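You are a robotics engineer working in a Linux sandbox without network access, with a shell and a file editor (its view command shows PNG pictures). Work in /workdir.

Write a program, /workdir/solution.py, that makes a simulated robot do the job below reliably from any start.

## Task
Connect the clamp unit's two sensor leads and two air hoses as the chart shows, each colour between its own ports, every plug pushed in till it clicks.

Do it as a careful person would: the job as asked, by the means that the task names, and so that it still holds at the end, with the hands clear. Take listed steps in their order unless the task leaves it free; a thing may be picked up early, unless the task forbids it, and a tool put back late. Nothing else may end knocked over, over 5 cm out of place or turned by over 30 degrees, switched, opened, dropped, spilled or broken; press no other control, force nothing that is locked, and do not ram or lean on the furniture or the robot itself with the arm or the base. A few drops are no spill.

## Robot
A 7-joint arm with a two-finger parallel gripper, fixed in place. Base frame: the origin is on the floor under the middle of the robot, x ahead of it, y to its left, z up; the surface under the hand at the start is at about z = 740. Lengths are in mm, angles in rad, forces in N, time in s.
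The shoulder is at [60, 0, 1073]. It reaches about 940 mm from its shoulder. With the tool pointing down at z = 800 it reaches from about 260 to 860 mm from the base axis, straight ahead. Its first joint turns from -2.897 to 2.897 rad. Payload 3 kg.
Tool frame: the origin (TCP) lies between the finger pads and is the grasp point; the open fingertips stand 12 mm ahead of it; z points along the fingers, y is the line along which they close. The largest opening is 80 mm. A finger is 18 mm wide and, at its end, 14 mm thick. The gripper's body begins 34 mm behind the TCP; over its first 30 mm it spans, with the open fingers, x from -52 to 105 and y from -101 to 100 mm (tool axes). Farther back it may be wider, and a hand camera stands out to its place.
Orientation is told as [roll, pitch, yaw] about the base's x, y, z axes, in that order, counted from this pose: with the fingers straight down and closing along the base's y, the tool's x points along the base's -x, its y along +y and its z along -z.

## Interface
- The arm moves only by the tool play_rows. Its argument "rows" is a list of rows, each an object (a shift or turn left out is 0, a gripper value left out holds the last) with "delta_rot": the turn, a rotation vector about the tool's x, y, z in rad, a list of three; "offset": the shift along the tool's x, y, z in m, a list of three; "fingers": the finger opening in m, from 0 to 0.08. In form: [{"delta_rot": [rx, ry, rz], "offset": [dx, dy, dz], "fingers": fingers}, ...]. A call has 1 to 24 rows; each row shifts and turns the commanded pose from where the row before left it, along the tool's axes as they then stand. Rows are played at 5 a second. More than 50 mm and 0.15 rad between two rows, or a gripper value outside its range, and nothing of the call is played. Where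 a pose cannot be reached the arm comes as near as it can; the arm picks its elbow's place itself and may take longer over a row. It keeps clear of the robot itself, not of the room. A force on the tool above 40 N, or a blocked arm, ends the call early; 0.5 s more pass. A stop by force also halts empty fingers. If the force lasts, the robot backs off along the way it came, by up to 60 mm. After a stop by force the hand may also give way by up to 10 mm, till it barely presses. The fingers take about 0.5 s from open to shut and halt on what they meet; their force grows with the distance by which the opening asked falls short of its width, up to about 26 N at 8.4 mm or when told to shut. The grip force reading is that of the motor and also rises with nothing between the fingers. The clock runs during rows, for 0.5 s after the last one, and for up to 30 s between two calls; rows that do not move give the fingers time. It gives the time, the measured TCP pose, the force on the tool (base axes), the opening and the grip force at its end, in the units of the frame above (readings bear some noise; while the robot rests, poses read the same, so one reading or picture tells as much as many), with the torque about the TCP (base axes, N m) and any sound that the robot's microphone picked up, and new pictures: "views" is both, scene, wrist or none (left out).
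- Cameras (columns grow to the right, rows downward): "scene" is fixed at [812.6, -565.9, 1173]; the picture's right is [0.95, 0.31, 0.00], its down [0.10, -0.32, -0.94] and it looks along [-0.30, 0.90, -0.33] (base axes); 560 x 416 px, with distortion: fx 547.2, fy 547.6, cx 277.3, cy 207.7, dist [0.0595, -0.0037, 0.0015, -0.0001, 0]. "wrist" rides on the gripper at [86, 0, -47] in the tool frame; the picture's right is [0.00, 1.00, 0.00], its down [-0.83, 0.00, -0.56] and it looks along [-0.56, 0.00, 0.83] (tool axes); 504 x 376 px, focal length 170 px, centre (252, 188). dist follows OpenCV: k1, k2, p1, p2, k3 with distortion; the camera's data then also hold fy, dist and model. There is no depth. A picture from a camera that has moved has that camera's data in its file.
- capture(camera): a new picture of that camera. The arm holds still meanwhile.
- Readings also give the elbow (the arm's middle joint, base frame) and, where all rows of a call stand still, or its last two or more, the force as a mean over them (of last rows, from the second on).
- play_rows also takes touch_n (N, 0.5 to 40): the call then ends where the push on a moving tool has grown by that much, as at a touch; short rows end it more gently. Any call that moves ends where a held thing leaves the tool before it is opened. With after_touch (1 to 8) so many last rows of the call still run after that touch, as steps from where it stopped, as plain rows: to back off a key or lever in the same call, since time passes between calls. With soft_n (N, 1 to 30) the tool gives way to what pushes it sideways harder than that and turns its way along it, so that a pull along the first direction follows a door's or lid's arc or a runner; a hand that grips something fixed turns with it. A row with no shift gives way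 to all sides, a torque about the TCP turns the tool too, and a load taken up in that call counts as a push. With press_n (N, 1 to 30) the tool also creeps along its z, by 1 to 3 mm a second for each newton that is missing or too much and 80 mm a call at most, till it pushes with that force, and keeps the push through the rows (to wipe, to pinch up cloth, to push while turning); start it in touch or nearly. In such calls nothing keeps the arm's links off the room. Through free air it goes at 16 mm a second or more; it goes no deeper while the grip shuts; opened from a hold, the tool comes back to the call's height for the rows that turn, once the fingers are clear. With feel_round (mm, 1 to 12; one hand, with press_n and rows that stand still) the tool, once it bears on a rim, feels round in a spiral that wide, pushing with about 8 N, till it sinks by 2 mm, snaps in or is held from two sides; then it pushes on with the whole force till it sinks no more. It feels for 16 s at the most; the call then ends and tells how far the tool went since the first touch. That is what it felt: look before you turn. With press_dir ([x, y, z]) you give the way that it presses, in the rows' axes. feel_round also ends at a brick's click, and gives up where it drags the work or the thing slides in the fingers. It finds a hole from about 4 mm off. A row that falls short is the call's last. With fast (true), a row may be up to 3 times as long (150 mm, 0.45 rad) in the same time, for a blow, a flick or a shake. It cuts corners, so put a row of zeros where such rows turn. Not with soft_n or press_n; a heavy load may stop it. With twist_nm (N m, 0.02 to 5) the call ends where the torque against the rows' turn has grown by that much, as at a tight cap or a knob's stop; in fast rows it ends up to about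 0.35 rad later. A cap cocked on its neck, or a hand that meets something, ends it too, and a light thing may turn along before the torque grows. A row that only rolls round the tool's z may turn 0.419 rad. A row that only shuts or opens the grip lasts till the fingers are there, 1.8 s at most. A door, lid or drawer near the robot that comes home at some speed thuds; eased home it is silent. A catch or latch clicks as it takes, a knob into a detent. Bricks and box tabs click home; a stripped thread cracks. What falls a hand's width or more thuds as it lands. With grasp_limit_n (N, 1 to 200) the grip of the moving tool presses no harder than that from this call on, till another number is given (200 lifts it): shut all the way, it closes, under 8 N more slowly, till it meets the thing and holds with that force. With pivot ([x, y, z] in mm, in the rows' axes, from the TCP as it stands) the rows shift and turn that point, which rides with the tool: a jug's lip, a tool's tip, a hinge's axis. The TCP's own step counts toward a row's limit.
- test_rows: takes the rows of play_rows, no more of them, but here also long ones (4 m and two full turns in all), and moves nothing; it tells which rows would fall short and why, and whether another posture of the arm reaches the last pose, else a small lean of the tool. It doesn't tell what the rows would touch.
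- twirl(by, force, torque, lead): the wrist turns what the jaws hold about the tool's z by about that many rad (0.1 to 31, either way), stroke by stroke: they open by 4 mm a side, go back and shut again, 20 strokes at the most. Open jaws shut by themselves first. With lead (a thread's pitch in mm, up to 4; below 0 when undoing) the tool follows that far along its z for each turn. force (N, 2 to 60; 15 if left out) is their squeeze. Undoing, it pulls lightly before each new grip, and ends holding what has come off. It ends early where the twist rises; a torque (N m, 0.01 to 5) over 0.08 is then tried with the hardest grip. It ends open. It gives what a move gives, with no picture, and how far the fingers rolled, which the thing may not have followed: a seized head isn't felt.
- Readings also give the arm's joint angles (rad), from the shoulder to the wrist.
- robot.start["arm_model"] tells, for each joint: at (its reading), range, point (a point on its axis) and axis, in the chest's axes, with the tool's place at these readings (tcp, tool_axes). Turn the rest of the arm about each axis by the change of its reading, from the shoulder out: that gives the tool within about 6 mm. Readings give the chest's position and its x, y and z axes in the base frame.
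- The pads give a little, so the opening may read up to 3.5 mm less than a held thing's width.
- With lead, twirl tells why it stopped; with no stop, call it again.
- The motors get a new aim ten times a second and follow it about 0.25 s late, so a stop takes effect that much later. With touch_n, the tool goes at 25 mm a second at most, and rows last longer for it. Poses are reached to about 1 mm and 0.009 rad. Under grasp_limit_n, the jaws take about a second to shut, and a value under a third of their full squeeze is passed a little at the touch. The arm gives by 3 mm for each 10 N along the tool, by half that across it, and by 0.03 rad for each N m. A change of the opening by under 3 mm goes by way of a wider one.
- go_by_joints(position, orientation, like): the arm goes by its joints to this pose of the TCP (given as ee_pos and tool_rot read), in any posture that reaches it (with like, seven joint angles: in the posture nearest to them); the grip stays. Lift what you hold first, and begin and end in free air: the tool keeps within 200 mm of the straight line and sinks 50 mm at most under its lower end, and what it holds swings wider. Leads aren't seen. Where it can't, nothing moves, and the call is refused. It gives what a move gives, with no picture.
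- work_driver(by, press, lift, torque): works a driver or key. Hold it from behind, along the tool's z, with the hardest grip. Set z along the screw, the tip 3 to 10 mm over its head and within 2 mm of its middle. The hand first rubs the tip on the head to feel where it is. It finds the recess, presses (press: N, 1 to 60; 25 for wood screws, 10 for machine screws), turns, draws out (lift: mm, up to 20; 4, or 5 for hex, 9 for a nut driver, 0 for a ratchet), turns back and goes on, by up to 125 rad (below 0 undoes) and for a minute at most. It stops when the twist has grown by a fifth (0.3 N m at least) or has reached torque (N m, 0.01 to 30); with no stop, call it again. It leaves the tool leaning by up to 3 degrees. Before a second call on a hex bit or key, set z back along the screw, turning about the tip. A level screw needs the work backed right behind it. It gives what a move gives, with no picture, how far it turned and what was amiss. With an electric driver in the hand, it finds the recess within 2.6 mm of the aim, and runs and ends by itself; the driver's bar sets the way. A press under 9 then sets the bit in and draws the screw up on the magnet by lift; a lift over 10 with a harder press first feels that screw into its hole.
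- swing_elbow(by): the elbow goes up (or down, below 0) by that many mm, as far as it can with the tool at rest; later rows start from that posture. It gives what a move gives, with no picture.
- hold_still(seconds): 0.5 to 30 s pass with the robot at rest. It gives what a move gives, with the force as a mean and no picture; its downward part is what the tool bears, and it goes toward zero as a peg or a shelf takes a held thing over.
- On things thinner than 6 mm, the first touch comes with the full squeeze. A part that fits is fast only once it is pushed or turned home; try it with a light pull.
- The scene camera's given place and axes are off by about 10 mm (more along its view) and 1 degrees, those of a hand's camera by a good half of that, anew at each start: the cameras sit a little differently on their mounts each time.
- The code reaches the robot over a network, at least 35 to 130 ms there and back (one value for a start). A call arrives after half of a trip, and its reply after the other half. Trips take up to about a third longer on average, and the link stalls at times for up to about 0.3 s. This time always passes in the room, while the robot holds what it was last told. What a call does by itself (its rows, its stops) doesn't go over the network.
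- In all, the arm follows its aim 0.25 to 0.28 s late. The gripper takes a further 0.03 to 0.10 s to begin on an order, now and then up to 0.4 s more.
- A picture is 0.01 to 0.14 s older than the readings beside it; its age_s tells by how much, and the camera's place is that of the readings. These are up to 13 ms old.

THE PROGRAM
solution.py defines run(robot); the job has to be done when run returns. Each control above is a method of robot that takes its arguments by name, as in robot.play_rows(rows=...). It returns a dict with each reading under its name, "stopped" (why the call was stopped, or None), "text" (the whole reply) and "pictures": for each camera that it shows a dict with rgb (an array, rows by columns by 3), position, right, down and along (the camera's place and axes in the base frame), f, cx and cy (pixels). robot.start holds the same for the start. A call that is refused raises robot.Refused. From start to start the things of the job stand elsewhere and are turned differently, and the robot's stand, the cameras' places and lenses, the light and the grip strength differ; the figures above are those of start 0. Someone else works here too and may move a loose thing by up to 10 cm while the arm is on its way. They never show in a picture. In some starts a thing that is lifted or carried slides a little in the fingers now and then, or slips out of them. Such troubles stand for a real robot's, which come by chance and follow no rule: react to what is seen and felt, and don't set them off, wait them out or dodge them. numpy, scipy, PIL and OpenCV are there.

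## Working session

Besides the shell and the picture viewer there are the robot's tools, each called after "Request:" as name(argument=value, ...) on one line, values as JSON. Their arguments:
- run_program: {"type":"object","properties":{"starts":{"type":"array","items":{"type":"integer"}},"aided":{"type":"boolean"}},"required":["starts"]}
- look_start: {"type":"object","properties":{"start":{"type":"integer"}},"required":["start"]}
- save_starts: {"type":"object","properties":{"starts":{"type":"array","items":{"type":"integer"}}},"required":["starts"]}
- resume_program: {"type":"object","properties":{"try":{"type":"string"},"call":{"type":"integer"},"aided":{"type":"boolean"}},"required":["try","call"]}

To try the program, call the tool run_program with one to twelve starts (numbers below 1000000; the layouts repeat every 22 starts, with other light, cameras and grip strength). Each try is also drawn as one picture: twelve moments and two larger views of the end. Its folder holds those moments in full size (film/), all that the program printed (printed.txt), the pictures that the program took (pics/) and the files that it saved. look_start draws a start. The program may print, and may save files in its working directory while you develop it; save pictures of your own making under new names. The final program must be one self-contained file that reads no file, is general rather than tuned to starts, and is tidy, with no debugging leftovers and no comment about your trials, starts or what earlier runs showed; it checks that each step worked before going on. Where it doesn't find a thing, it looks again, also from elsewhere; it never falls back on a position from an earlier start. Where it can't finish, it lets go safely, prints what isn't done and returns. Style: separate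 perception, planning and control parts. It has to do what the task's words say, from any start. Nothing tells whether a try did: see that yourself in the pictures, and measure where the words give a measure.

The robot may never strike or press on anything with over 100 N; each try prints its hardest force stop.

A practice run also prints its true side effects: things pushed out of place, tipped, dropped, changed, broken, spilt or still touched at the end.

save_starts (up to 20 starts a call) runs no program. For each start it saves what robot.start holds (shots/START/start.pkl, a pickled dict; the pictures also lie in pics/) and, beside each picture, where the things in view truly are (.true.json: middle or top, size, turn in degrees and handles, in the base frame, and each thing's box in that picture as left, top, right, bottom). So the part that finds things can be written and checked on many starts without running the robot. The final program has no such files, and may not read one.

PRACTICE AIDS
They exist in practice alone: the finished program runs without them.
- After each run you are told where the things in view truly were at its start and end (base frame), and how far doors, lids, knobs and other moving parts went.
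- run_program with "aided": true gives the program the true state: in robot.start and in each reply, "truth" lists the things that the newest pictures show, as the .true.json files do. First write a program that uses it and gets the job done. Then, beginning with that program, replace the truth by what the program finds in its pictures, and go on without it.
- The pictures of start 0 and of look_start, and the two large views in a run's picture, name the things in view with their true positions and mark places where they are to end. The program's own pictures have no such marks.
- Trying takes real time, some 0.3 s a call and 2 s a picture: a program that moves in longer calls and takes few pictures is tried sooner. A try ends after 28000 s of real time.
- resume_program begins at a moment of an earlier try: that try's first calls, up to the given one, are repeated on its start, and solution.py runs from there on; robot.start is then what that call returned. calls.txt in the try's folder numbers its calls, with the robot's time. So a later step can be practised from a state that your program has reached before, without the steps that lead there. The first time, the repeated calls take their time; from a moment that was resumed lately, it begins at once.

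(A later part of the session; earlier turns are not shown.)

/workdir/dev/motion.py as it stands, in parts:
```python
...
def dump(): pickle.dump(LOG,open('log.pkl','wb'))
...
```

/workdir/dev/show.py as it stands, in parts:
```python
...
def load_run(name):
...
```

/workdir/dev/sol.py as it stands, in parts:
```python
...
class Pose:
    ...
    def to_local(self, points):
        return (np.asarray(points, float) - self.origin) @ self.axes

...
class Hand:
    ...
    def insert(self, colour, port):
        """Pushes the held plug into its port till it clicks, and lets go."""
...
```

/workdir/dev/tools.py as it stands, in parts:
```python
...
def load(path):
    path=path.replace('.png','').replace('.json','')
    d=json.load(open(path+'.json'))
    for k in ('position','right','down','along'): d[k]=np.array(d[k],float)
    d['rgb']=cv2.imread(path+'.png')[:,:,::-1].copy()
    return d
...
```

```bash
cd /workdir && cat src/70_arm.py src/10_base.py
```

```text
# ======================================================================================
# Control
# ======================================================================================

class Arm:
    """Moves the tool between poses in the base frame and keeps the newest readings.

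    Each move starts from the measured pose, so a short move also takes out what the arm is off by.
    """
    ROW_LIMIT = 24
    SWUNG_ROUND = 1.3                   # the angle of the upper arm's or the forearm's roll that is undone

    def __init__(self, robot):
        self.robot = robot
        self.reply = robot.start
        self.given_mount = self.pose.inverse().carry(View.of(robot.start["pictures"]["wrist"]).camera)
        self.mount = self.given_mount
        self.sounds = []                # all that was heard so far

    @property
    def pose(self):
        roll, pitch, yaw = self.reply["tool_rot"]
        return tool_pose(self.reply["ee_pos"], yaw, pitch, roll)

    @property
    def opening(self):
        return float(self.reply["grip_width"])

    @property
    def force(self):
        return np.asarray(self.reply["wrist_force"], float)

    def heard(self, since, *words):
        return any(word in sound for sound in self.sounds[since:] for word in words)

    def wrist_view(self):
        return View.of(self.reply["pictures"]["wrist"], self.pose, self.opening).mounted(self.mount)

    @staticmethod
    def rows_between(start, goal, step):
        spin = Rotation.from_matrix(start.axes.T @ goal.axes).as_rotvec()
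        shift = goal.origin - start.origin
        count = int(np.ceil(max(np.linalg.norm(shift) / step, np.linalg.norm(spin) / 0.14, 1)))
        rows = []
        for i in range(count):
            axes = start.axes @ Rotation.from_rotvec(spin * i / count).as_matrix()
            rows.append({"offset": (shift @ axes / count / 1000).tolist(), "delta_rot": (spin / count).tolist()})
        return rows

    def play(self, rows, views="none", **options):
        """Plays the rows; tells whether they ran to their end."""
        for first in range(0, len(rows), self.ROW_LIMIT):
            last = first + self.ROW_LIMIT >= len(rows)
            self.reply = self.robot.play_rows(rows=rows[first:first + self.ROW_LIMIT],
                                              views=views if last else "none", **options)
            self.sounds.append(str(self.reply.get("heard")))
            if self.reply["stopped"] or "out of reach" in self.reply["text"]:
                return False
        return True

    def try_move(self, *poses, step=40.0, fingers=None, rest=0, **options):
        rows = []
        for start, goal in zip((self.pose,) + poses, poses):
            rows += self.rows_between(start, goal, step)
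        rows += [{} for _ in range(rest)]
        if fingers is not None:
            rows[0]["fingers"] = fingers / 1000
        return self.play(rows, **options)

    def move(self, *poses, **options):
        if self.try_move(*poses, **options):
            return
        if self.reply["stopped"]:
            raise Trouble("the arm " + str(self.reply["stopped"]).split(";")[0])
        raise OutOfReach("the arm fell short of its goal")

    def look(self, *poses, **options):
        self.move(*poses, rest=2, views="wrist", **options)
        return self.wrist_view()

    def look_near(self, *poses):
        """A picture from the last pose, or from as near to it as the arm can reach."""
        try:
            return self.look(*poses)
        except OutOfReach:
            self.play([{}], views="wrist")
            return self.wrist_view()

    def unwind(self):
        """If the elbow has swung aside or the wrist has flipped, goes up and takes the plain posture again."""
        _, _, upper_arm, _, forearm, _, _ = np.abs(self.reply["joint angles"])
        if max(upper_arm, forearm) < self.SWUNG_ROUND:
            return
        bearing = yaw_of(self.pose.origin - SHOULDER)
        lean = -0.7 if forearm > np.pi / 2 else 0.0         # a flipped wrist can bend only a little
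        note("unwind", joints=self.reply["joint angles"])  # DEV
        self.try_move(*glide(self.pose, perch(bearing, lean), 40), touch_n=6)
        if self.pose.origin[2] > BENCH_HEIGHT + 200:
            with suppress(self.robot.Refused):
                self.reply = self.robot.go_by_joints(
                    position=perch(bearing).origin.tolist(), orientation=[0.0, 0.0, bearing],
                    like=[bearing, -0.4, 0.0, 2.5, 0.0, 1.0, 0.0])
        note("unwound", joints=self.reply["joint angles"], stopped=self.reply["stopped"])  # DEV

    def set_fingers(self, opening):
        self.play([{"fingers": opening / 1000}, {}, {}, {}])
        return self.opening


"""Connect the clamp unit's sensor leads and air hoses as its wiring chart shows.

The file has four parts: what is known of the equipment, perception, planning and control.
Lengths are in mm, angles in rad and forces in N.
"""
from contextlib import suppress
from dataclasses import dataclass, field, replace

import cv2
import numpy as np
from scipy import ndimage
from scipy.optimize import least_squares
from scipy.sparse.csgraph import dijkstra, minimum_spanning_tree
from scipy.spatial.transform import Rotation

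# ======================================================================================
# Equipment
# ======================================================================================

UP = np.array([0.0, 0.0, 1.0])
BENCH_HEIGHT = 740.0                    # roughly; measured anew from the ports
SHOULDER = np.array([60.0, 0.0, 1073.0])
TOOL_DOWN = np.diag([-1.0, 1.0, -1.0])
FINGERTIP = 12.0                        # ahead of the TCP

# The unit's axes: x along the row of ports, y into them, z up, from the first port.
PORTS = {"sensor 1": 0.0, "sensor 2": 34.0, "hub 1": 78.0, "hub 2": 108.0, "hub 3": 138.0,
         "hub 4": 168.0, "valve A": 210.0, "valve B": 244.0, "cylinder 1": 286.0,
         "cylinder 2": 344.0}
PORT_HEIGHT = 52.0                      # over the bench
UNIT_MIDDLE = 172.0
UNIT_BOXES = np.array([                 # lowest and highest corner
    [[-32, -12, -52], [388, 62, -42]],  # base plate
    [[-12, 0, -52], [46, 42, 19]],      # sensors
    [[46, 0, -52], [260, 75, 28]],      # hub and valve, with their feeds behind
    [[210, 14, 28], [244, 48, 44]],     # solenoid
    [[260, 0, -52], [360, 46, 22]],     # cylinder
    [[360, 10, -12], [388, 34, 12]],    # piston rod
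], float)

# The chart's axes are like the unit's, from the middle of its foot; its board leans back.
CHART_WIDTH, CHART_LENGTH, CHART_DEPTH, CHART_LEAN = 420.0, 300.0, 195.0, np.radians(28)

# A lead's hue in degrees, and the saturation at its outline, with the bench taken as white.
LEAD_COLOURS = {"green": (136, 0.29), "yellow": (52, 0.46), "red": (0, 0.38), "blue": (220, 0.40)}
CABLE_RADIUS, CABLE_LENGTH = 2.0, 345.0
SAG_LENGTH = 125.0                      # of a cable, from a plug in its port down to the bench

# A plug's x points to its nose: boot, coloured sleeve, nut and nose follow each other.
BOOT_END, SLEEVE_END, NUT_START, NUT_FRONT = -23.0, -15.0, 4.0, 15.0
NOSE_LENGTH = {False: 10.0, True: 13.0}     # sensor plug and air plug
PLUG_RADIUS = 7.0
PLUG_SECTION = np.array([(7, 4), (4, 7), (-4, 7), (-7, 4), (-7, -4), (-4, -7), (4, -7), (7, -4)], float)


class Trouble(Exception):
    """A step did not work."""


class OutOfReach(Trouble):
    """The arm fell short of a pose."""


def is_air_port(name):
    return name.startswith(("valve", "cylinder"))


def heading(yaw):
    return np.array([np.cos(yaw), np.sin(yaw), 0.0])


def yaw_of(vector):
    return float(np.arctan2(vector[1], vector[0]))


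def wrap(angle):
    return (angle + np.pi) % (2 * np.pi) - np.pi


def ramp(x, low, high):
    return np.clip((x - low) / (high - low), 0.0, 1.0)


def lattice(*axes):
    """All combinations of the given values, one to a row."""
    return np.array(np.meshgrid(*axes, indexing="ij"), float).reshape(len(axes), -1).T


@dataclass
class Pose:
    """A place and its axes, which are the matrix's columns."""
    origin: np.ndarray
    axes: np.ndarray

    def to_world(self, points):
        return np.asarray(points, float) @ self.axes.T + self.origin

    def to_local(self, points):
        return (np.asarray(points, float) - self.origin) @ self.axes

    def carry(self, inner):
        return Pose(self.to_world(inner.origin), self.axes @ inner.axes)

    def inverse(self):
        return Pose(-self.origin @ self.axes, self.axes.T)

    def moved(self, shift):
        return Pose(self.origin + shift, self.axes)

    def nudged(self, step):
        """Shifted and turned along its own axes by six numbers."""
        return self.carry(Pose(np.asarray(step[:3]), Rotation.from_rotvec(step[3:6]).as_matrix()))


def standing(origin, yaw):
    """The axes of a thing on the bench whose y, which leads into its front, has this yaw."""
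    inward = heading(yaw)
    return Pose(np.asarray(origin, float), np.stack([np.cross(inward, UP), inward, UP], axis=1))


def tool_pose(position, yaw, pitch=0.0, roll=0.0):
    axes = Rotation.from_euler("xyz", [roll, pitch, yaw]).as_matrix() @ TOOL_DOWN
    return Pose(np.asarray(position, float), axes)


def tool_yaw(tool):
    return yaw_of(-tool.axes[:, 0])


def tool_pitch(tool):
    return float(np.arcsin(tool.axes[2, 0]))


def at_height(pose, height):
    return pose.moved(UP * (height - pose.origin[2]))


def facing(thing):
    return yaw_of(thing.axes[:, 1])


def lying(origin, yaw, pitch=0.0):
    """The pose of a plug whose nose points along this yaw."""
    return Pose(np.asarray(origin, float), Rotation.from_euler("yz", [pitch, yaw]).as_matrix())


@dataclass
class Solid:
    """A convex body: the points p with normals @ p <= limits."""
    normals: np.ndarray
    limits: np.ndarray

    @classmethod
    def box(cls, frame, low, high):
        return cls(np.r_[np.eye(3), -np.eye(3)], np.r_[high, np.negative(low)].astype(float)).placed(frame)

    def placed(self, frame):
        normals = self.normals @ frame.axes.T
        return Solid(normals, self.limits + normals @ frame.origin)

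    def distance(self, points):
        return (points @ self.normals.T - self.limits).max(-1)

    def blocks(self, eye, rays, margin=0.0):
        """Which rays from the eye run into the body."""
        slope = rays @ self.normals.T
        slope = np.where(np.abs(slope) < 1e-9, 1e-9, slope)
        meet = (self.limits + margin - self.normals @ eye) / slope
        enter = np.where(slope < 0, meet, 0.0).max(-1)
        return np.maximum(enter, 0.0) < np.where(slope > 0, meet, np.inf).min(-1)


def unit_solids(unit):
    return [Solid.box(unit, low, high) for low, high in UNIT_BOXES]


def chart_solid(chart):
    half, sin, cos = CHART_WIDTH / 2, np.sin(CHART_LEAN), np.cos(CHART_LEAN)
    normals = np.r_[np.eye(3), -np.eye(3), [[0, -cos, sin]]]
    return Solid(normals, np.array([half, CHART_DEPTH, CHART_LENGTH * cos, half, 2, 0, 2])).placed(chart)


def hand_boxes(opening):
    """The hand's parts as boxes in the tool's axes: fingers first, then what is above them."""
    gap = opening / 2
    fingers = [((-9, gap, -10), (9, gap + 14, FINGERTIP)), ((-11, gap, -34), (11, gap + 26, -10))]
    fingers += [((low[0], -high[1], low[2]), (high[0], -low[1], high[2])) for low, high in fingers]
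    return fingers + [((-22, -102, -55), (22, 102, -34)),       # body
                      ((-32, -104, -105), (32, 104, -55)),
                      ((-54, -18, -95), (-22, 18, -40)),        # block on its front
                      ((66, -22, -85), (114, 22, -34)),         # camera
                      ((-65, -90, -260), (65, 90, -105))]       # wrist
```

```bash
cd /workdir && cat src/80_survey.py; cat build.sh; cat dev/sum.py; cat dev/show.py
```

```text
# Poses of the tool in the unit's axes: a place, then yaw, pitch and roll in degrees.
FRONT_POSE = ((172, -90, 100), 0, -15, 0)
CALIBRATION_POSES = (((70, -75, 45), -40, -10, 0), ((100, -70, 70), 0, -10, 25), ((110, -75, 30), 0, -10, 0),
                     ((172, -30, 95), 0, 15, 0), ((240, -75, 30), 0, -10, 0), ((245, -70, 70), 0, -10, -25),
                     ((275, -75, 45), 40, -10, 0))
CHART_POSES = (((172, 40, 240), 0, -25, 0), ((90, 10, 240), 0, -25, 0), ((250, 10, 240), 0, -25, 0),
               ((172, 70, 280), 0, -15, 0))
LOOKOUTS = ((-130, -90, 170), (480, -90, 170), (172, -110, 170))
MORE_LOOKOUTS = ((-40, -170, 140), (380, -170, 140), (-220, -30, 200), (560, -70, 200), (172, -200, 140))
TRACING_PLACES = ((-90, 30, 140), (0, -60, 130), (90, 30, 140), (0, 130, 210))      # from a lead's middle
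MIDDLE_PLACE = (172, -90, 170)
TRAVEL_HEIGHT, CARRY_HEIGHT = 45.0, 32.0        # of the TCP over the ports
NARROW = 20.0                                   # the fingers' opening between plugs in their ports


def before_unit(unit, place, yaw, pitch, roll):
    return tool_pose(unit.to_world(place), facing(unit) + np.radians(yaw), *np.radians([pitch, roll]))


def survey_unit(arm, scene, first_view):
    """Finds the clamp unit and, on its ports, calibrates the hand's camera."""
    score, unit = find_unit([scene, first_view])
    middle = unit.to_world([UNIT_MIDDLE, 0, 0]) if score > 0.15 else arm.pose.origin
    for turn in (0.0, 0.3, -0.3, 0.7, -0.7, 1.1, -1.1):
        arm.unwind()
        high = perch(yaw_of(middle - SHOULDER) + turn)
        view = arm.look(at_height(arm.pose, high.origin[2]), high)
        fits = (find_unit(views) for views in ([scene, view], [view]))
        unit = next((pose for score, pose in fits if score > 0.35), None)
        if unit is None:
            continue
        front = before_unit(unit, *FRONT_POSE)
        arm.move(at_height(front, high.origin[2] - 40))
        close = [arm.look(front, touch_n=6)]
        for _ in range(2):
            score, unit = lock_on_ports(close[0], unit)
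        if score > 0.45:
            close += [arm.look_near(before_unit(unit, *pose)) for pose in CALIBRATION_POSES]
            mount, unit, misfit, count = calibrate(close, unit, arm.given_mount)
            note("calibration", lock=score, misfit=misfit, count=count, unit=unit.origin)  # DEV
            if misfit < 0.6 and count >= 5:
                arm.mount = mount
                return unit
    raise Trouble("the clamp unit was not found")


def survey_chart(arm, unit):
    """Finds the chart and reads it."""
    for pose in CHART_POSES:
        view = arm.look_near(before_unit(unit, *pose))
        score, chart = find_chart([view], unit)
        wiring = read_chart(view, chart)
        note("chart", score=score, read=bool(wiring))  # DEV
        if score > 0.25 and wiring:
            arm.unwind()
            arm.move(before_unit(unit, MIDDLE_PLACE, 0, 0, 0), fingers=OPENING)
            return chart, wiring
    raise Trouble("the chart could not be read")


def survey(arm):
    """The site, as it is found in one of three attempts."""
    views = View.of(arm.reply["pictures"]["scene"]), arm.wrist_view()
    for _ in range(3):
        try:
            unit = survey_unit(arm, *views)
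            return Site(unit, *survey_chart(arm, unit))
        except (Trouble, arm.robot.Refused) as trouble:
            print("Setback:", trouble)
    raise Trouble("the equipment could not be made out")


class Hand:
    """Looks at the bench and handles plugs and cables, checking each thing that it does."""

    def __init__(self, arm, site):
        self.arm, self.site = arm, site
        self.held = None                # the pose of a held plug in the tool's axes
        self.put_down_at = None         # the tool's pose for laying that plug down, if need be

    def way_to(self, goal):
        height = self.site.unit.origin[2] + (TRAVEL_HEIGHT if self.held is None else CARRY_HEIGHT)
        return self.site.route(self.arm.pose, goal, height, self.held)

    def sight_from(self, lookout):
        return BenchSight(self.arm.look_near(*self.way_to(lookout)), self.site.unit, self.site.solids())

    def close_sight(self, pose):
        """Edges up to a pose near the bench or the unit, and looks."""
        return BenchSight(self.arm.look(pose, touch_n=7), self.site.unit, self.site.solids())

    def leads_in(self, sight):
        return sight.leads({colour: self.site.seats(colour) for colour in self.site.wiring})

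    def find_leads(self, colours, thorough):
        """Looks from one place after another till one of these leads is found; gives all leads as seen."""
        site, sightings = self.site, {colour: [] for colour in self.site.wiring}
        wanted = [colour for colour in colours if site.anchors(colour)] or colours
        ports = [PORTS[port] for colour in colours for port in site.wiring[colour]]
        side = min(ports) if np.mean(ports) < UNIT_MIDDLE else max(ports)
        places = sorted(LOOKOUTS, key=lambda place: abs(place[0] - side)) + list(MORE_LOOKOUTS)
        lookouts = [pose for pose in map(site.before, places) if reachable(pose) and site.clearance([pose]) > MARGIN]

        def look_from(pose):
            for colour, lead in self.leads_in(self.sight_from(pose)).items():
                sightings[colour].append(lead)
            return {colour: merged(seen) for colour, seen in sightings.items()}

        leads = look_from(lookouts[0])
        for count, lookout in enumerate(lookouts[1:]):
            far = [plug.origin for colour in wanted if leads[colour].distance == sightings[colour][-1].distance > 345
                   for plug in leads[colour].plugs]
            nearer = site.lookout_over(np.mean(far, axis=0)) if far else None
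            if nearer is not None:
                leads = look_from(nearer)
            found = max(len(leads[colour].plugs) / len(site.free_ports(colour)) for colour in wanted)
            if count >= thorough and (found == 1 or (found > 0 and count >= 2)):
                break
            leads = look_from(lookout)
        return leads

    def trace(self, leads, colour):
        """Looks at one lead from all sides; gives the leads with their cables at their true heights."""
        site, middle = self.site, leads[colour].points.mean(0)
        poses = [site.lookout_over(middle + site.unit.axes @ [aside, beyond, 0], height)
                 for aside, beyond, height in TRACING_PLACES]
        sights = [self.sight_from(pose) for pose in filter(None, poses)]
        return {colour: replace(lead, points=cable_in_space(sights, colour)) for colour, lead in leads.items()}

    def hover(self, tool):
        """Goes to a little over a grip and looks at it."""
        self.arm.move(*self.way_to(tool.moved(UP * HOVER)))
        return self.close_sight(tool.moved(UP * HOVER))

    def descend(self, goal):
        """Lowers the tool to the goal, or to just over what it meets; tells how far short it is."""
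        arm = self.arm
        arm.move(at_height(goal, arm.pose.origin[2] - 4), touch_n=6)
        for height, step in ((13.0, 4), (4.0, 2.5), (0.0, 1.5)):
            if not arm.try_move(goal.moved(UP * height), step=step, rest=2, touch_n=4) or arm.force[2] > 2.5:
                arm.move(arm.pose.moved(UP * 1.0))
                break
        return arm.pose.origin[2] - goal.origin[2]

    def rise(self):
        self.arm.move(self.arm.pose.moved(UP * HOVER), step=15)

    def pinch(self, step):
        """Pinches the step's cable; one that lies on the bench is first found again from close by."""
        arm = self.arm
        sight = self.hover(step.tool)
        tool = step.tool if is_raised(self.site, step.tool) else sight.cable_under(step.colour, step.tool)
        if tool is None:
            raise Trouble("the cable is not where it was")
        note("cable", shift=step.tool.to_local(tool.origin)[1], turn=wrap(tool_yaw(tool) - tool_yaw(step.tool)))  # DEV
        turn = wrap(tool_yaw(tool) - tool_yaw(step.tool))
        poses = [tool_pose(tool.origin, tool_yaw(tool) - np.clip(turn, -skew, skew), tool_pitch(tool))
                 for skew in SKEWS + (0.65,)]
        tool = next((pose for pose in poses if reachable(pose, -4) and self.site.clearance([pose]) > MARGIN - 2), None)
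        if tool is None:
            raise Trouble("the cable cannot be pinched where it lies")
        self.descend(tool)
        width = arm.set_fingers(0)
        note("pinch", short=arm.pose.origin[2] - tool.origin[2], width=width, pitch=tool_pitch(tool), at=place_of(self.site, tool), to=place_of(self.site, step.goal))  # DEV
        if not 0.4 < width < 9.5:
            raise Trouble("the cable was missed")

    def drag(self, step):
        """Draws the pinched cable to the step's goal and lets go; one that goes taut is taken back."""
        arm = self.arm
        way = arch(arm.pose, step.goal, step.rise)
        drawn = arm.try_move(*way, touch_n=6)
        if drawn:
            arm.try_move(step.goal.moved(UP * 4), step=3, touch_n=3)
        else:
            reached = np.argmin([np.linalg.norm(pose.origin - arm.pose.origin) for pose in way])
            arm.try_move(*way[:max(reached, 1)][::-1], way[0].moved(UP * (4 - DRAG_LIFT)), touch_n=6)
        arm.set_fingers(OPENING + 20 if step.rise else OPENING)     # wide, so that no bight stays on a pad
        self.rise()
        arm.set_fingers(OPENING)
        if not drawn:
            raise Trouble("the cable is caught")

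    def take(self, step):
        """Finds the step's plug again from close by and grips it."""
        plug, tool = step.plug, step.tool
        for _ in range(3):
            above = tool
            leads = self.leads_in(self.hover(above))
            near = [seen for seen in leads[step.colour].plugs if np.linalg.norm(seen.origin - plug.origin) < 25]
            if not near:
                raise Trouble("the plug is not where it was")
            plug = min(near, key=lambda seen: np.linalg.norm(seen.origin - plug.origin))
            _, tool = best_grip(self.site, plug, Clutter.of(leads, apart_from=plug))
            note("close", off=step.plug.to_local(plug.origin), turn=wrap(yaw_of(plug.axes[:, 0]) - yaw_of(step.plug.axes[:, 0])), cost=_, pitch=tool and tool_pitch(tool))  # DEV
            if tool is None:
                raise Trouble("the plug cannot be taken where it lies")
            if np.linalg.norm(tool.origin - above.origin) < 9 and tool.axes[:, 0] @ above.axes[:, 0] > 0.9:
                break
        self.come_down_on(tool)
        self.grip(plug)

    def come_down_on(self, tool):
        if self.descend(tool) > 5.5:
            raise Trouble("the fingers came down on something")

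    def grip(self, plug):
        width = self.arm.set_fingers(0)
        note("grip", width=width)  # DEV
        if not 11.5 < width < 15.5:
            raise Trouble("the plug is not alone between the fingers")
        self.put_down_at = tool = self.arm.pose
        self.held = tool.inverse().carry(lying(plug.origin, tool_yaw(tool)))
        self.held.origin[1] = 0.0

    def check_hold(self, colour, port):
        """Looks at the held plug before its port and takes account of how far it has slid or tipped."""
        sight = self.close_sight(self.tool_for(port, NOSE_LENGTH[is_air_port(port)] + 18))
        tool = self.arm.pose
        plug, quality = held_plug(sight, colour, tool.carry(self.held))
        note("hold", quality=quality, moved=tool.carry(self.held).to_local(plug.origin), tip=np.degrees(np.arcsin(plug.axes[2, 0])), width=self.arm.opening)  # DEV
        keep("hold", (colour, self.held))  # DEV
        if self.arm.opening < 11 or quality < 0.6:
            raise Trouble("the plug is not seen in the fingers")
        self.held = tool.inverse().carry(plug)
        x, _, z = self.held.origin
        self.held.origin[1] = 0.0
        seat = self.tool_for(port, 0)
        if not (-13 < x < 4 and 1.5 < z < 14.5 and reachable(seat, -4) and self.site.clearance([seat]) > -3):
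            raise Trouble("the plug sits badly in the fingers")

    def tool_for(self, port, out):
        """The tool's pose that has the held plug so far out of its seat in a port."""
        return self.site.seated(port, out).carry(self.held.inverse())

    def carry(self, step):
        """Brings the held plug, and its lead after it, before its port."""
        site, start = self.site, self.arm.pose
        goal = self.tool_for(step.port, NOSE_LENGTH[is_air_port(step.port)] + 18)
        above = at_height(goal, site.unit.origin[2] + CARRY_HEIGHT)
        if step.hoist is not None:
            way = site.hoisting_route(start, above, step.hoist, self.held)
        elif site.anchors(step.colour):
            way = self.way_to(goal)
        else:
            way = site.towing_route(start, above, self.held)
        self.arm.move(*way, touch_n=7)

    def insert(self, colour, port):
        """Pushes the held plug into its port till it clicks, and lets go."""
        arm, nose = self.arm, NOSE_LENGTH[is_air_port(port)]
        for higher in (0.0, 0.0, -3.5, 3.5):
            self.check_hold(colour, port)
            arm.try_move(self.tool_for(port, nose + 4).moved(UP * higher), step=5, rest=1, touch_n=6)
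            if self.push_home(self.tool_for(port, -8).moved(UP * higher)):
                return self.release(colour, port)
            self.back_out()
        raise Trouble("the plug did not click into " + port)

    def back_out(self):
        self.arm.try_move(self.arm.pose.moved(-24 * self.site.unit.axes[:, 1]), step=3, touch_n=20)

    def push_home(self, goal, clicked=False):
        """Pushes, feeling round if need be; tells whether the plug clicked in and bears a light pull."""
        arm, inward, since = self.arm, self.site.unit.axes[:, 1], len(self.arm.sounds)
        arm.try_move(goal, step=2, touch_n=15)
        note("push", clicked=arm.heard(since, "snap"), miss=self.site.unit.axes.T @ (arm.pose.origin - goal.origin) + [0, 8, 0])  # DEV
        if not (clicked or arm.heard(since, "snap", "click")) and arm.opening > 11:
            arm.play([{}] * 4, press_n=17, feel_round=6, press_dir=(inward @ arm.pose.axes).tolist())
            note("feel", clicked=arm.heard(since, "snap"), miss=self.site.unit.axes.T @ (arm.pose.origin - goal.origin) + [0, 8, 0])  # DEV
        if not (clicked or arm.heard(since, "snap", "click")):
            return False
        home = arm.pose
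        arm.try_move(home.moved(-10 * inward), step=0.5, touch_n=4)
        note("pull", stopped=bool(arm.reply["stopped"]), moved=(home.origin - arm.pose.origin) @ inward)  # DEV
        return (home.origin - arm.pose.origin) @ inward < 2.5 and not arm.heard(since, "pop")

    def release(self, colour, port):
        self.site.connected[port], self.held = colour, None
        self.arm.set_fingers(NARROW)
        self.rise()
        self.arm.set_fingers(OPENING)

    def push_again(self, port):
        """Feels for the plug in a port and pushes it home; an empty port counts as free again."""
        seat = self.site.seated(port)
        tool = tool_pose(seat.to_world([-GRIP_BEHIND - 1, 0, 6]), facing(self.site.unit))
        self.arm.move(*self.way_to(tool), fingers=NARROW)
        self.come_down_on(tool)
        colour = self.site.connected.pop(port)
        self.grip(seat)
        self.put_down_at = None
        if not self.push_home(self.tool_for(port, -8), clicked=True):
            self.back_out()
            raise Trouble("the plug does not hold in " + port)
        self.release(colour, port)

    def let_go(self):
        """Lays a held plug down, at the place for it or else before the unit, and takes the hand up."""
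        arm, site = self.arm, self.site
        if self.held is not None and arm.opening > 11:
            x, y, _ = site.unit.to_local(arm.pose.origin)
            place = site.unit.to_world([x, min(y, -110), 0])
            ahead = site.over_bench(place, facing(site.unit), tool_pitch(arm.pose), 2)
            for spot in filter(None, (self.put_down_at, ahead)):
                try:
                    arm.move(*self.way_to(spot), touch_n=7)
                    break
                except Trouble:
                    continue
            arm.try_move(at_height(arm.pose, spot.origin[2] + 0.5), step=4, touch_n=3)
        self.held = None
        arm.set_fingers(max(NARROW, min(arm.opening + 4, 28)))
        arm.try_move(arm.pose.moved(UP * HOVER), step=15)
        arm.set_fingers(OPENING)


#!/bin/sh
# ./build.sh -> dev build with logging; ./build.sh final -> clean; ./build.sh stress "scramble unplug"
cd /workdir
cat src/[0-9]*.py > dev/sol.py
if [ "$1" = final ]; then grep -v '# DEV$' dev/sol.py > solution.py; else cat dev/sol.py dev/logwrap.py > solution.py; fi
if [ "$1" = stress ]; then echo "STRESS = '$2'" >> solution.py; cat dev/stress.py >> solution.py; fi
python3 -m py_compile solution.py
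"""python3 sum.py RUNNO : one line for each try of a run"""
import sys,glob,re,pickle,os,numpy as np
for d in sorted(glob.glob('/workdir/runs/%s_*'%sys.argv[1]),key=lambda d:int(d.split('start')[1])):
    N=open(d+'/notes.txt').read(); L=pickle.load(open(d+'/log.pkl','rb'))
    J=np.array([l[2]['joint angles'] for l in L if 'joint angles' in l[2]])
    g=lambda p:re.findall(p,N)
    q=[float(x) for x in g(r'hold quality=([\d.]+)')]; so=[float(x) for x in g(r'seat port=.*? out=([-\d.]+)')]; sq=[float(x) for x in g(r'seat .*quality=([\d.]+)')]
    print(os.path.basename(d),'lock',g(r'lock=(\S+)'),'chart',g(r'chart score=(\S+)'),'steps',len(g('chosen')),'pinch',len(g(' pinch ')),'feel',len(g(' feel ')),'unwind',len(g('unwind')),'trouble',len(g('trouble')),
      'holdq>=%.2f'%min(q or [0]),'seat out<=%.1f q>=%.2f'%(max(so or [9]),min(sq or [0])),'|j3|<=%.1f |j5|<=%.1f j6>=%.2f'%(abs(J[:,2]).max(),abs(J[:,4]).max(),J[:,5].min()),
      'short',sum('out of reach' in l[2].get('text','') for l in L),'pop',sum('pop' in str(l[2].get('heard')) for l in L))
from logs import *
W={'yellow':['sensor 1','hub 3'],'green':['sensor 2','hub 1'],'red':['valve B','cylinder 1'],'blue':['valve A','cylinder 2']}
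def load_run(name):
    L=readlog(name); K=pickle.load(open(f'/workdir/runs/{name}/kept.pkl','rb'))
    def un(v):
        if isinstance(v,tuple) and v and isinstance(v[0],str) and v[0]=='pose': return Pose(v[1],v[2])
        if isinstance(v,list): return [un(x) for x in v]
        return v
    K=[(i,w,un(v)) for i,w,v in K]
    mount,unit,chart=[v for i,w,v in K if w=='site'][0]
    return L,K,mount,Site(unit,chart,W)
def calls(name,a,b):
    L,K,mount,site=load_run(name)
    for i in range(a,b+1):
        n,kw,r,st=L[i]
        if 'ee_pos' not in r: print(i,n,r); continue
        print(i,[s for s in st if s not in('play','try_move','move','look','sight','run','call')][:2],{k:v for k,v in kw.items() if k not in('rows','views','press_dir')},len(kw.get('rows',[])),site.unit.to_local(r['ee_pos']).round(1),'F',(np.array(r['wrist_force'])@site.unit.axes).round(1),r['grip_width'],r.get('heard') or '',(r['stopped'] or '')[:60])
def pics(name,idx,n=3,k=1,crop=None,out='v/a.png'):
    L,K,mount,site=load_run(name); ims=[]
    for v in wviews(L,mount):
        if v.call in idx:
            im=u8(v.rgb)
            if crop: im=im[crop[1]:crop[3],crop[0]:crop[2]]
            ims.append(label(up(im,k),v.call))
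    save(out,grid(ims,n))
if __name__=='__main__':
    if sys.argv[1]=='c': calls(sys.argv[2],int(sys.argv[3]),int(sys.argv[4]))
    else: pics(sys.argv[2],eval(sys.argv[3]),*[eval(a) for a in sys.argv[4:]])
```

```bash
cd /workdir/dev && python3 show.py c 023_start58 58 68; python3 show.py c 023_start58 177 186
```

```text
58 ['hover', 'pinch'] {} 12 [  26.4 -152.5   44.5] F [ 0.3  0.1 -0.1] 24.1  
59 ['close_sight', 'hover'] {'touch_n': 7} 4 [  23.3 -153.5  -10.5] F [-0.4  0.4  0.9] 24.1  
60 ['descend', 'pinch'] {'touch_n': 6} 2 [  18.4 -151.1  -14.6] F [0.1 0.  0.6] 24.1  
61 ['descend', 'pinch'] {'touch_n': 4} 5 [  18.  -152.2  -25.4] F [-0.3 -0.1  0. ] 24.1  
62 ['descend', 'pinch'] {'touch_n': 4} 6 [  19.  -152.7  -34.7] F [ 0.6  0.1 -0.1] 24.1  
63 ['descend', 'pinch'] {'touch_n': 4} 6 [  18.5 -150.8  -39.4] F [ 0.3 -1.3  2.3] 24.1  
64 ['set_fingers', 'pinch'] {} 4 [  18.8 -150.7  -39.2] F [-0.5 -0.2  0.1] 9.8  stopped in row 1: the force on the tool passed its limit at 
65 ['set_fingers', 'let_go'] {} 4 [  18.9 -150.7  -39.2] F [-0.   0.7 -0.3] 19.8  
66 ['let_go', '<module>'] {} 2 [  18.7 -150.5   -9.3] F [-0.2 -0.1 -0.3] 19.8  
67 ['set_fingers', 'let_go'] {} 4 [  18.8 -150.4   -9.4] F [-0.3  0.6  0.2] 23.9  
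68 ['look_near', 'sight_from'] {} 15 [-129.3  -89.7  169.2] F [ 0.2  0.1 -0.1] 23.9  
177 ['close_sight', 'hover'] {'touch_n': 7} 4 [354.3 -99.7  -9.4] F [0.1 0.6 0.1] 24.5  
178 ['descend', 'pinch'] {'touch_n': 6} 1 [ 356.1 -101.4  -13.4] F [ 0.6 -0.6  0.7] 24.5  
179 ['descend', 'pinch'] {'touch_n': 4} 6 [ 356.  -101.8  -27.8] F [-0.2  0.2  0. ] 24.5  
180 ['descend', 'pinch'] {'touch_n': 4} 5 [ 356.2 -101.8  -35.1] F [-0.1  0.2  1.3] 24.5  
181 ['descend', 'pinch'] {'touch_n': 4} 5 [ 355.1 -101.5  -39.7] F [-0.8  0.1  1.3] 24.5  
182 ['set_fingers', 'pinch'] {} 4 [ 355.2 -101.7  -38.5] F [ 0.1 -0.1  0.4] 12.9  stopped in row 1: the force on the tool passed its limit at 
183 ['set_fingers', 'let_go'] {} 4 [ 355.1 -101.5  -39.5] F [ 0.1 -0.8 -0.5] 19.7  
184 ['let_go', '<module>'] {} 2 [ 355.6 -100.4   -9.4] F [ 0.4 -0.1  0.4] 19.7  
185 ['set_fingers', 'let_go'] {} 4 [ 355.7 -100.4   -9.4] F [-0.7 -0.3 -0.5] 23.9  
186 ['look_near', 'sight_from'] {} 14 [478.6 -93.2 168.4] F [1.3 0.3 0. ] 23.9  
```

```bash
cd /workdir/dev && cat > pinchstat.py <<'E'
from show import *
import glob,os,sys
rows=[]
for d in sorted(glob.glob('/workdir/runs/02[0-9]_*'))+sorted(glob.glob('/workdir/runs/01[4-9]_*')):
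    name=os.path.basename(d)
    try: L,K,mount,site=load_run(name)
    except Exception as e: continue
    for i,(n,kw,r,st) in enumerate(L):
        if 'set_fingers' in st and ('pinch' in st or 'grip' in st) and kw['rows'][0].get('fingers')==0 and 'ee_pos' in r:
            p=L[i-1][2]; pitch=p['tool_rot'][1]
            z=site.unit.to_local(p['ee_pos'])[2]
            gap=z+52-12*np.cos(pitch)-9*abs(np.sin(pitch))
            rows.append((name,i,'pinch' if 'pinch' in st else 'grip',round(gap,2),round(pitch,2),round(p['tool_rot'][0],3),p['wrist_force'][2],r['wrist_force'][2],r['grip_width'],(r['stopped'] or '')[:90], round(site.unit.origin[2],2)))
rows.sort(key=lambda r:r[3])
print(len(rows))
for r in rows[:70]: print(r)
print([r for r in rows[70:] if r[9]])
import pickle; pickle.dump(rows,open('/tmp/pr.pkl','wb'))
E
python3 pinchstat.py; python3 - <<'E'
import sys; sys.path.insert(0,'/workdir/dev')
import pickle
L=pickle.load(open('/workdir/runs/023_start58/log.pkl','rb'))
for i in (63,64,181,182): print(i,L[i][2]['text'])
E
```

```text
1000
('016_start9', 129, 'pinch', np.float64(-0.11), -0.12, 0.0, 0.5, 0.0, 2.0, '', np.float64(792.33))
('015_start9', 186, 'pinch', np.float64(-0.05), 0.0, 0.005, 0.1, 1.2, 1.9, '', np.float64(792.33))
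('021_start48', 20, 'pinch', np.float64(-0.01), 0.0, 0.002, 0.3, 0.6, 2.2, '', np.float64(792.47))
('021_start46', 73, 'pinch', np.float64(0.01), -0.12, 0.002, 0.0, 0.5, 2.7, '', np.float64(792.29))
('019_start6', 323, 'pinch', np.float64(0.01), 0.01, -0.002, -0.1, 1.1, 2.9, '', np.float64(792.45))
('020_start12', 37, 'pinch', np.float64(0.03), 0.0, 0.0, -0.2, -0.4, 2.6, '', np.float64(792.47))
('019_start19', 96, 'pinch', np.float64(0.03), 0.0, 0.002, 0.2, -0.1, 2.0, '', np.float64(792.07))
('014_start9', 21, 'pinch', np.float64(0.04), 0.0, 0.0, 1.3, 2.6, 2.1, '', np.float64(792.16))
('015_start9', 144, 'pinch', np.float64(0.06), -0.0, 0.001, 1.0, 0.6, 2.3, '', np.float64(792.33))
('019_start6', 86, 'pinch', np.float64(0.07), -0.12, -0.007, -0.6, 0.2, 2.8, '', np.float64(792.45))
('021_start52', 141, 'pinch', np.float64(0.08), -0.25, 0.0, 2.5, 3.8, 2.8, '', np.float64(792.08))
('020_start12', 181, 'pinch', np.float64(0.11), 0.0, 0.004, 0.6, 1.0, 2.3, '', np.float64(792.47))
('020_start12', 307, 'pinch', np.float64(0.13), 0.0, 0.009, -0.1, 0.4, 2.8, '', np.float64(792.47))
('019_start5', 132, 'pinch', np.float64(0.14), 0.0, 0.0, 1.7, 3.8, 2.9, '', np.float64(792.06))
('020_start0', 227, 'pinch', np.float64(0.15), -0.0, -0.003, 0.1, 0.8, 2.9, '', np.float64(792.03))
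('015_start15', 100, 'pinch', np.float64(0.17), 0.0, 0.002, 0.8, 0.0, 2.3, '', np.float64(792.03))
('015_start9', 157, 'pinch', np.float64(0.17), -0.12, 0.002, -0.5, -0.4, 2.1, '', np.float64(792.33))
('021_start53', 103, 'pinch', np.float64(0.18), 0.0, 0.0, 1.1, 0.0, 2.5, '', np.float64(791.82))
('016_start9', 169, 'pinch', np.float64(0.19), -0.12, 0.002, 0.0, -0.2, 1.9, '', np.float64(792.33))
('023_start55', 86, 'pinch', np.float64(0.22), -0.01, 0.004, 0.6, -0.9, 2.8, '', np.float64(792.13))
('023_start56', 54, 'pinch', np.float64(0.22), 0.0, 0.0, 1.6, 0.2, 2.4, '', np.float64(792.08))
('020_start0', 553, 'pinch', np.float64(0.25), -0.0, 0.005, -0.2, 0.2, 2.7, '', np.float64(792.03))
('020_start3', 154, 'pinch', np.float64(0.26), 0.0, 0.0, -0.6, -0.9, 2.5, '', np.float64(791.94))
('020_start3', 415, 'pinch', np.float64(0.26), 0.0, -0.002, -0.5, 0.0, 1.9, '', np.float64(791.94))
('021_start45', 176, 'pinch', np.float64(0.27), 0.01, -0.005, 0.2, -0.6, 2.5, '', np.float64(791.99))
('021_start49', 119, 'pinch', np.float64(0.28), -0.0, 0.0, 2.4, 3.1, 2.7, '', np.float64(791.9))
('023_start58', 182, 'pinch', np.float64(0.28), 0.0, 0.0, 1.3, 0.4, 12.9, 'stopped in row 1: the force on the tool passed its limit at 40 N (the readings are from af', np.float64(791.7))
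('017_start13', 208, 'pinch', np.float64(0.28), 0.0, 0.004, 0.9, -0.6, 2.1, '', np.float64(792.79))
('023_start61', 108, 'pinch', np.float64(0.3), 0.0, 0.002, 0.9, -0.9, 2.9, '', np.float64(791.88))
('018_start10', 74, 'pinch', np.float64(0.3), -0.0, 0.002, 0.4, -0.5, 2.7, '', np.float64(792.38))
('018_start2', 140, 'pinch', np.float64(0.3), -0.0, 0.0, -0.2, 0.3, 2.2, '', np.float64(791.58))
('020_start16', 116, 'grip', np.float64(0.31), -0.24, -0.002, 0.4, 0.3, 13.5, '', np.float64(792.08))
('023_start63', 68, 'pinch', np.float64(0.32), -0.12, 0.003, 0.4, 0.6, 3.0, '', np.float64(792.39))
('015_start23', 152, 'grip', np.float64(0.32), 0.0, -0.005, -0.1, -0.4, 13.2, '', np.float64(792.18))
('020_start15', 227, 'pinch', np.float64(0.33), -0.0, -0.003, 0.9, -0.2, 1.8, '', np.float64(791.97))
('014_start10', 126, 'grip', np.float64(0.34), -0.24, 0.002, 0.1, -0.3, 13.6, '', np.float64(792.28))
('014_start9', 117, 'pinch', np.float64(0.34), 0.0, -0.003, 1.2, 0.8, 2.0, '', np.float64(792.16))
('019_start5', 71, 'pinch', np.float64(0.34), 0.0, 0.001, 0.9, -0.1, 2.8, '', np.float64(792.06))
('020_start9', 21, 'pinch', np.float64(0.35), 0.01, -0.002, 1.4, 2.3, 2.4, '', np.float64(791.9))
('017_start12', 59, 'pinch', np.float64(0.35), 0.0, 0.0, 2.0, 3.8, 2.7, '', np.float64(792.05))
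('020_start3', 265, 'pinch', np.float64(0.36), 0.0, 0.0, 0.1, -0.1, 2.9, '', np.float64(791.94))
('020_start9', 50, 'pinch', np.float64(0.37), -0.0, 0.0, 0.7, 2.1, 2.2, '', np.float64(791.9))
('023_start56', 146, 'grip', np.float64(0.37), -0.01, 0.002, 0.3, -0.6, 13.0, '', np.float64(792.08))
('015_start37', 21, 'pinch', np.float64(0.37), 0.01, -0.002, 0.4, -0.4, 2.8, '', np.float64(791.98))
('021_start45', 640, 'pinch', np.float64(0.39), -0.0, 0.002, 0.4, -0.3, 2.6, '', np.float64(791.99))
('018_start16', 84, 'pinch', np.float64(0.4), -0.24, -0.002, -0.9, -0.4, 3.1, '', np.float64(792.21))
('020_start0', 427, 'pinch', np.float64(0.41), -0.01, 0.0, 1.3, -0.4, 0.1, '', np.float64(792.03))
('017_start13', 101, 'pinch', np.float64(0.41), 0.0, 0.002, 0.1, 0.3, 2.2, '', np.float64(792.79))
('020_start15', 36, 'pinch', np.float64(0.43), 0.0, 0.0, 0.6, 0.5, 2.4, '', np.float64(791.97))
('020_start15', 64, 'pinch', np.float64(0.43), 0.0, -0.001, 1.3, 0.1, 2.8, '', np.float64(791.97))
('020_start17', 63, 'pinch', np.float64(0.43), 0.0, -0.002, 0.9, 0.5, 2.4, '', np.float64(792.13))
('015_start8', 149, 'pinch', np.float64(0.43), -0.0, 0.0, 1.5, -0.3, 2.8, '', np.float64(791.64))
('020_start0', 646, 'pinch', np.float64(0.45), 0.0, 0.007, 0.0, -0.6, 3.1, '', np.float64(792.03))
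('020_start8', 187, 'pinch', np.float64(0.45), 0.0, 0.0, 0.5, -0.4, 2.3, '', np.float64(791.75))
('023_start57', 85, 'pinch', np.float64(0.45), 0.0, -0.002, 0.3, 0.0, 2.5, '', np.float64(791.84))
('020_start3', 140, 'pinch', np.float64(0.46), 0.0, 0.002, -0.1, 0.2, 2.8, '', np.float64(791.94))
('018_start10', 87, 'pinch', np.float64(0.47), -0.12, -0.002, -0.2, -0.1, 2.8, '', np.float64(792.38))
('018_start1', 259, 'pinch', np.float64(0.48), 0.0, 0.002, 0.1, 0.5, 2.0, '', np.float64(792.0))
('018_start18', 170, 'pinch', np.float64(0.48), 0.01, -0.002, -0.6, 0.7, 2.8, '', np.float64(791.94))
('021_start45', 656, 'grip', np.float64(0.49), -0.0, 0.001, -0.1, -0.5, 13.4, '', np.float64(791.99))
('015_start31', 141, 'pinch', np.float64(0.5), 0.0, 0.0, 0.0, 0.2, 2.3, '', np.float64(792.18))
('020_start8', 66, 'pinch', np.float64(0.51), -0.01, 0.0, 0.2, 0.1, 2.7, '', np.float64(791.75))
('020_start3', 22, 'pinch', np.float64(0.52), 0.0, 0.003, -0.4, -0.2, 2.9, '', np.float64(791.94))
('020_start3', 37, 'pinch', np.float64(0.52), -0.0, 0.002, 0.5, 1.1, 2.6, '', np.float64(791.94))
('020_start3', 442, 'pinch', np.float64(0.52), -0.0, 0.004, -0.4, 0.0, 2.3, '', np.float64(791.94))
('017_start4', 218, 'grip', np.float64(0.52), -0.12, -0.002, -0.8, 0.0, 13.2, '', np.float64(792.36))
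('020_start8', 235, 'pinch', np.float64(0.53), -0.0, 0.002, 2.4, 3.1, 2.5, '', np.float64(791.75))
('020_start9', 426, 'pinch', np.float64(0.53), -0.12, 0.005, 1.0, -0.5, 2.5, '', np.float64(791.9))
('023_start63', 36, 'grip', np.float64(0.53), -0.24, -0.004, 0.4, 0.1, 13.3, '', np.float64(792.39))
('017_start4', 172, 'pinch', np.float64(0.53), 0.0, 0.002, 0.0, 1.4, 3.1, '', np.float64(792.36))
[('023_start58', 64, 'pinch', np.float64(0.6), 0.0, 0.002, 2.3, 0.1, 9.8, 'stopped in row 1: the force on the tool passed its limit at 40 N (the readings are from af', np.float64(791.7))]
63 time: 188.7
ee_pos: [370.7, 384.4, 752.3]
tool_rot: [0.002, 0.0, 0.581]
wrist_force: [-0.7, -1.1, 2.3]
mean force: [-1.04, -1.31, 1.69]
torque: [-0.05, -0.02, -0.02]
grip_width: 24.1
finger_force: 0.0
joint angles: [0.836, 0.511, 0.044, 2.367, -0.075, 0.265, 0.365]
elbow: [207.9, 168.9, 1308.8]
joints allow a turn about the tool's z of: [2.618, -4.712]
chest position: [0.0, 0.0, 1072.7]
chest axes: [[1.0, 0.0, 0.0001], [0.0, 1.0, 0.0], [-0.0001, 0.0, 1.0]]
64 time: 189.5
ee_pos: [371.0, 384.3, 752.5]
tool_rot: [-0.002, -0.002, 0.581]
wrist_force: [-0.5, 0.2, 0.1]
mean force: [-2.45, -3.21, 9.33]
torque: [-0.01, -0.02, -0.01]
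grip_width: 9.8
finger_force: 0.1
joint angles: [0.84, 0.51, 0.038, 2.368, -0.079, 0.264, 0.368]
elbow: [208.7, 170.8, 1306.1]
joints allow a turn about the tool's z of: [2.618, -4.712]
chest position: [0.0, 0.0, 1072.7]
chest axes: [[1.0, 0.0, 0.0], [0.0, 1.0, 0.0], [0.0, 0.0, 1.0]]
stops so far: 1, the hardest at 40 N
stopped in row 1: the force on the tool passed its limit at 40 N (the readings are from after the stop); the commanded pose is now the measured one
181 time: 513.8
ee_pos: [643.6, 181.2, 752.0]
tool_rot: [0.0, 0.002, 0.1]
wrist_force: [-0.5, 0.7, 1.3]
mean force: [-0.54, -0.09, 1.13]
torque: [0.03, 0.02, 0.01]
grip_width: 24.5
finger_force: 0.1
joint angles: [0.094, 0.726, 0.197, 1.93, -0.269, 0.513, 0.379]
elbow: [329.7, 41.3, 1254.0]
joints allow a turn about the tool's z of: [2.443, -4.538]
chest position: [0.0, 0.0, 1072.7]
chest axes: [[1.0, 0.0, 0.0], [0.0, 1.0, 0.0], [0.0, 0.0, 1.0]]
stops so far: 1, the hardest at 40 N
182 time: 514.7
ee_pos: [643.5, 181.0, 753.2]
tool_rot: [0.0, 0.002, 0.097]
wrist_force: [0.0, -0.1, 0.4]
mean force: [-2.46, -0.53, 6.63]
torque: [0.0, -0.01, 0.04]
grip_width: 12.9
finger_force: 0.0
joint angles: [0.094, 0.724, 0.197, 1.929, -0.267, 0.515, 0.379]
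elbow: [331.2, 43.0, 1255.6]
joints allow a turn about the tool's z of: [2.443, -4.538]
chest position: [-0.2, 0.0, 1072.7]
chest axes: [[1.0, 0.0, 0.0002], [0.0, 1.0, 0.0], [-0.0002, 0.0, 1.0]]
stops so far: 2, the hardest at 40 N
stopped in row 1: the force on the tool passed its limit at 40 N (the readings are from after the stop); the commanded pose is now the measured one
```

```bash
cd /workdir/dev && python3 - <<'E'
import pickle
rows=pickle.load(open('/tmp/pr.pkl','rb'))
for r in sorted([r for r in rows if r[0]=='023_start58'],key=lambda r:r[1]): print(r[:9])
import numpy as np
p=[r for r in rows if r[2]=='pinch']
print(len(p), 'widths by gap')
for lo,hi in ((-1,.3),(.3,.6),(.6,.9),(.9,1.2),(1.2,1.5),(1.5,2),(2,2.5),(2.5,3.5),(3.5,6)):
    w=np.array([r[8] for r in p if lo<=r[3]<hi]); print(lo,hi,len(w),'missed',(w<0.4).sum(),'median',np.median(w) if len(w) else None, 'min', np.sort(w)[:4])
E
cat /workdir/runs/023_start58/notes.txt | grep -n -E 'pinch|cable|trouble|chosen' ; python3 show.py p 023_start58 "[59,177]" 2 2
```

```text
('023_start58', 21, 'grip', np.float64(0.91), -0.12, 0.0, -0.3, -0.1, 13.6)
('023_start58', 37, 'pinch', np.float64(0.8), 0.0, 0.005, 0.1, 0.4, 2.7)
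('023_start58', 51, 'pinch', np.float64(1.89), 0.0, -0.002, -1.3, -0.5, 2.4)
('023_start58', 64, 'pinch', np.float64(0.6), 0.0, 0.002, 2.3, 0.1, 9.8)
('023_start58', 75, 'pinch', np.float64(0.6), 0.0, 0.002, -0.4, 0.8, 2.6)
('023_start58', 89, 'pinch', np.float64(1.38), -0.0, -0.005, 0.6, 0.8, 2.4)
('023_start58', 103, 'pinch', np.float64(1.3), 0.0, -0.007, 0.0, -0.3, 2.5)
('023_start58', 117, 'grip', np.float64(1.9), 0.0, 0.002, -0.7, -0.6, 13.4)
('023_start58', 133, 'grip', np.float64(1.88), -0.0, -0.002, 0.0, -0.1, 13.4)
('023_start58', 149, 'grip', np.float64(2.04), 0.01, -0.002, -0.4, 0.4, 13.4)
('023_start58', 166, 'grip', np.float64(1.77), -0.0, -0.003, -0.1, 0.8, 13.5)
('023_start58', 182, 'pinch', np.float64(0.28), 0.0, 0.0, 1.3, 0.4, 12.9)
('023_start58', 194, 'pinch', np.float64(0.8), 0.0, 0.0, -0.9, -0.2, 2.6)
('023_start58', 207, 'grip', np.float64(3.28), -0.0, 0.002, -0.2, 0.4, 13.2)
('023_start58', 224, 'grip', np.float64(2.08), 0.0, 0.005, 0.1, 1.3, 13.1)
('023_start58', 241, 'grip', np.float64(1.84), 0.01, -0.002, -0.5, 0.1, 13.6)
('023_start58', 257, 'grip', np.float64(45.8), 0.0, 0.0, -0.9, 0.7, 13.1)
('023_start58', 268, 'grip', np.float64(46.3), 0.0, -0.002, 0.0, -0.1, 13.1)
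('023_start58', 279, 'grip', np.float64(46.08), -0.0, 0.0, 0.6, 2.2, 13.3)
('023_start58', 290, 'grip', np.float64(45.54), 0.01, 0.002, -0.7, 0.7, 13.2)
('023_start58', 301, 'grip', np.float64(47.26), -0.01, 0.005, -0.1, 0.2, 13.0)
326 widths by gap
-1 0.3 28 missed 0 median 2.5 min [1.9 1.9 1.9 2. ]
0.3 0.6 49 missed 2 median 2.6 min [0.1 0.3 1.8 2. ]
0.6 0.9 68 missed 0 median 2.7 min [1.7 1.9 1.9 1.9]
0.9 1.2 47 missed 2 median 2.5 min [0.  0.3 1.8 1.9]
1.2 1.5 41 missed 0 median 2.7 min [1.9 2.  2.2 2.3]
1.5 2 29 missed 0 median 2.8 min [1.8 2.2 2.2 2.3]
2 2.5 4 missed 0 median 2.6500000000000004 min [2.2 2.6 2.7 3. ]
2.5 3.5 2 missed 2 median 0.1 min [0.  0.2]
3.5 6 27 missed 10 median 2.5 min [0. 0. 0. 0.]
5:14 chosen colour=green
13:30 chosen colour=green
14:32 cable shift=0.50 turn=-0.00
15:37 pinch short=0.00 width=2.70 pitch=0.00 at=(73,-122,47d) to=(-21,-196,-7d)
18:43 chosen colour=green
19:45 cable shift=0.50 turn=-0.04
20:51 pinch short=1.00 width=2.40 pitch=0.00 at=(101,-119,66d) to=(128,-205,42d)
23:57 chosen colour=green
24:59 cable shift=5.50 turn=0.20
25:64 pinch short=0.00 width=9.80 pitch=0.00 at=(19,-151,-11d) to=(136,-197,35d)
26:64 trouble text=the cable was missed
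29:68 chosen colour=green
30:70 cable shift=0.50 turn=-0.00
31:75 pinch short=-0.20 width=2.60 pitch=0.00 at=(60,-158,16d) to=(97,-212,28d)
34:82 chosen colour=green
35:84 cable shift=0.00 turn=-0.00
36:89 pinch short=-0.10 width=2.40 pitch=0.00 at=(48,-175,-34d) to=(80,-199,0d)
39:96 chosen colour=green
40:98 cable shift=0.00 turn=0.04
41:103 pinch short=0.50 width=2.50 pitch=0.00 at=(45,-196,-22d) to=(135,-202,38d)
44:110 chosen colour=green
51:126 chosen colour=yellow
58:142 chosen colour=yellow
66:159 chosen colour=blue
74:175 chosen colour=blue
75:177 cable shift=-1.00 turn=-0.00
76:182 pinch short=0.70 width=12.90 pitch=0.00 at=(356,-102,-39d) to=(392,-155,3d)
77:182 trouble text=the cable was missed
80:186 chosen colour=blue
81:188 cable shift=-0.50 turn=-0.04
82:194 pinch short=0.90 width=2.60 pitch=0.00 at=(339,-118,-50d) to=(389,-158,-10d)
85:200 chosen colour=blue
92:217 chosen colour=red
99:234 chosen colour=red
```

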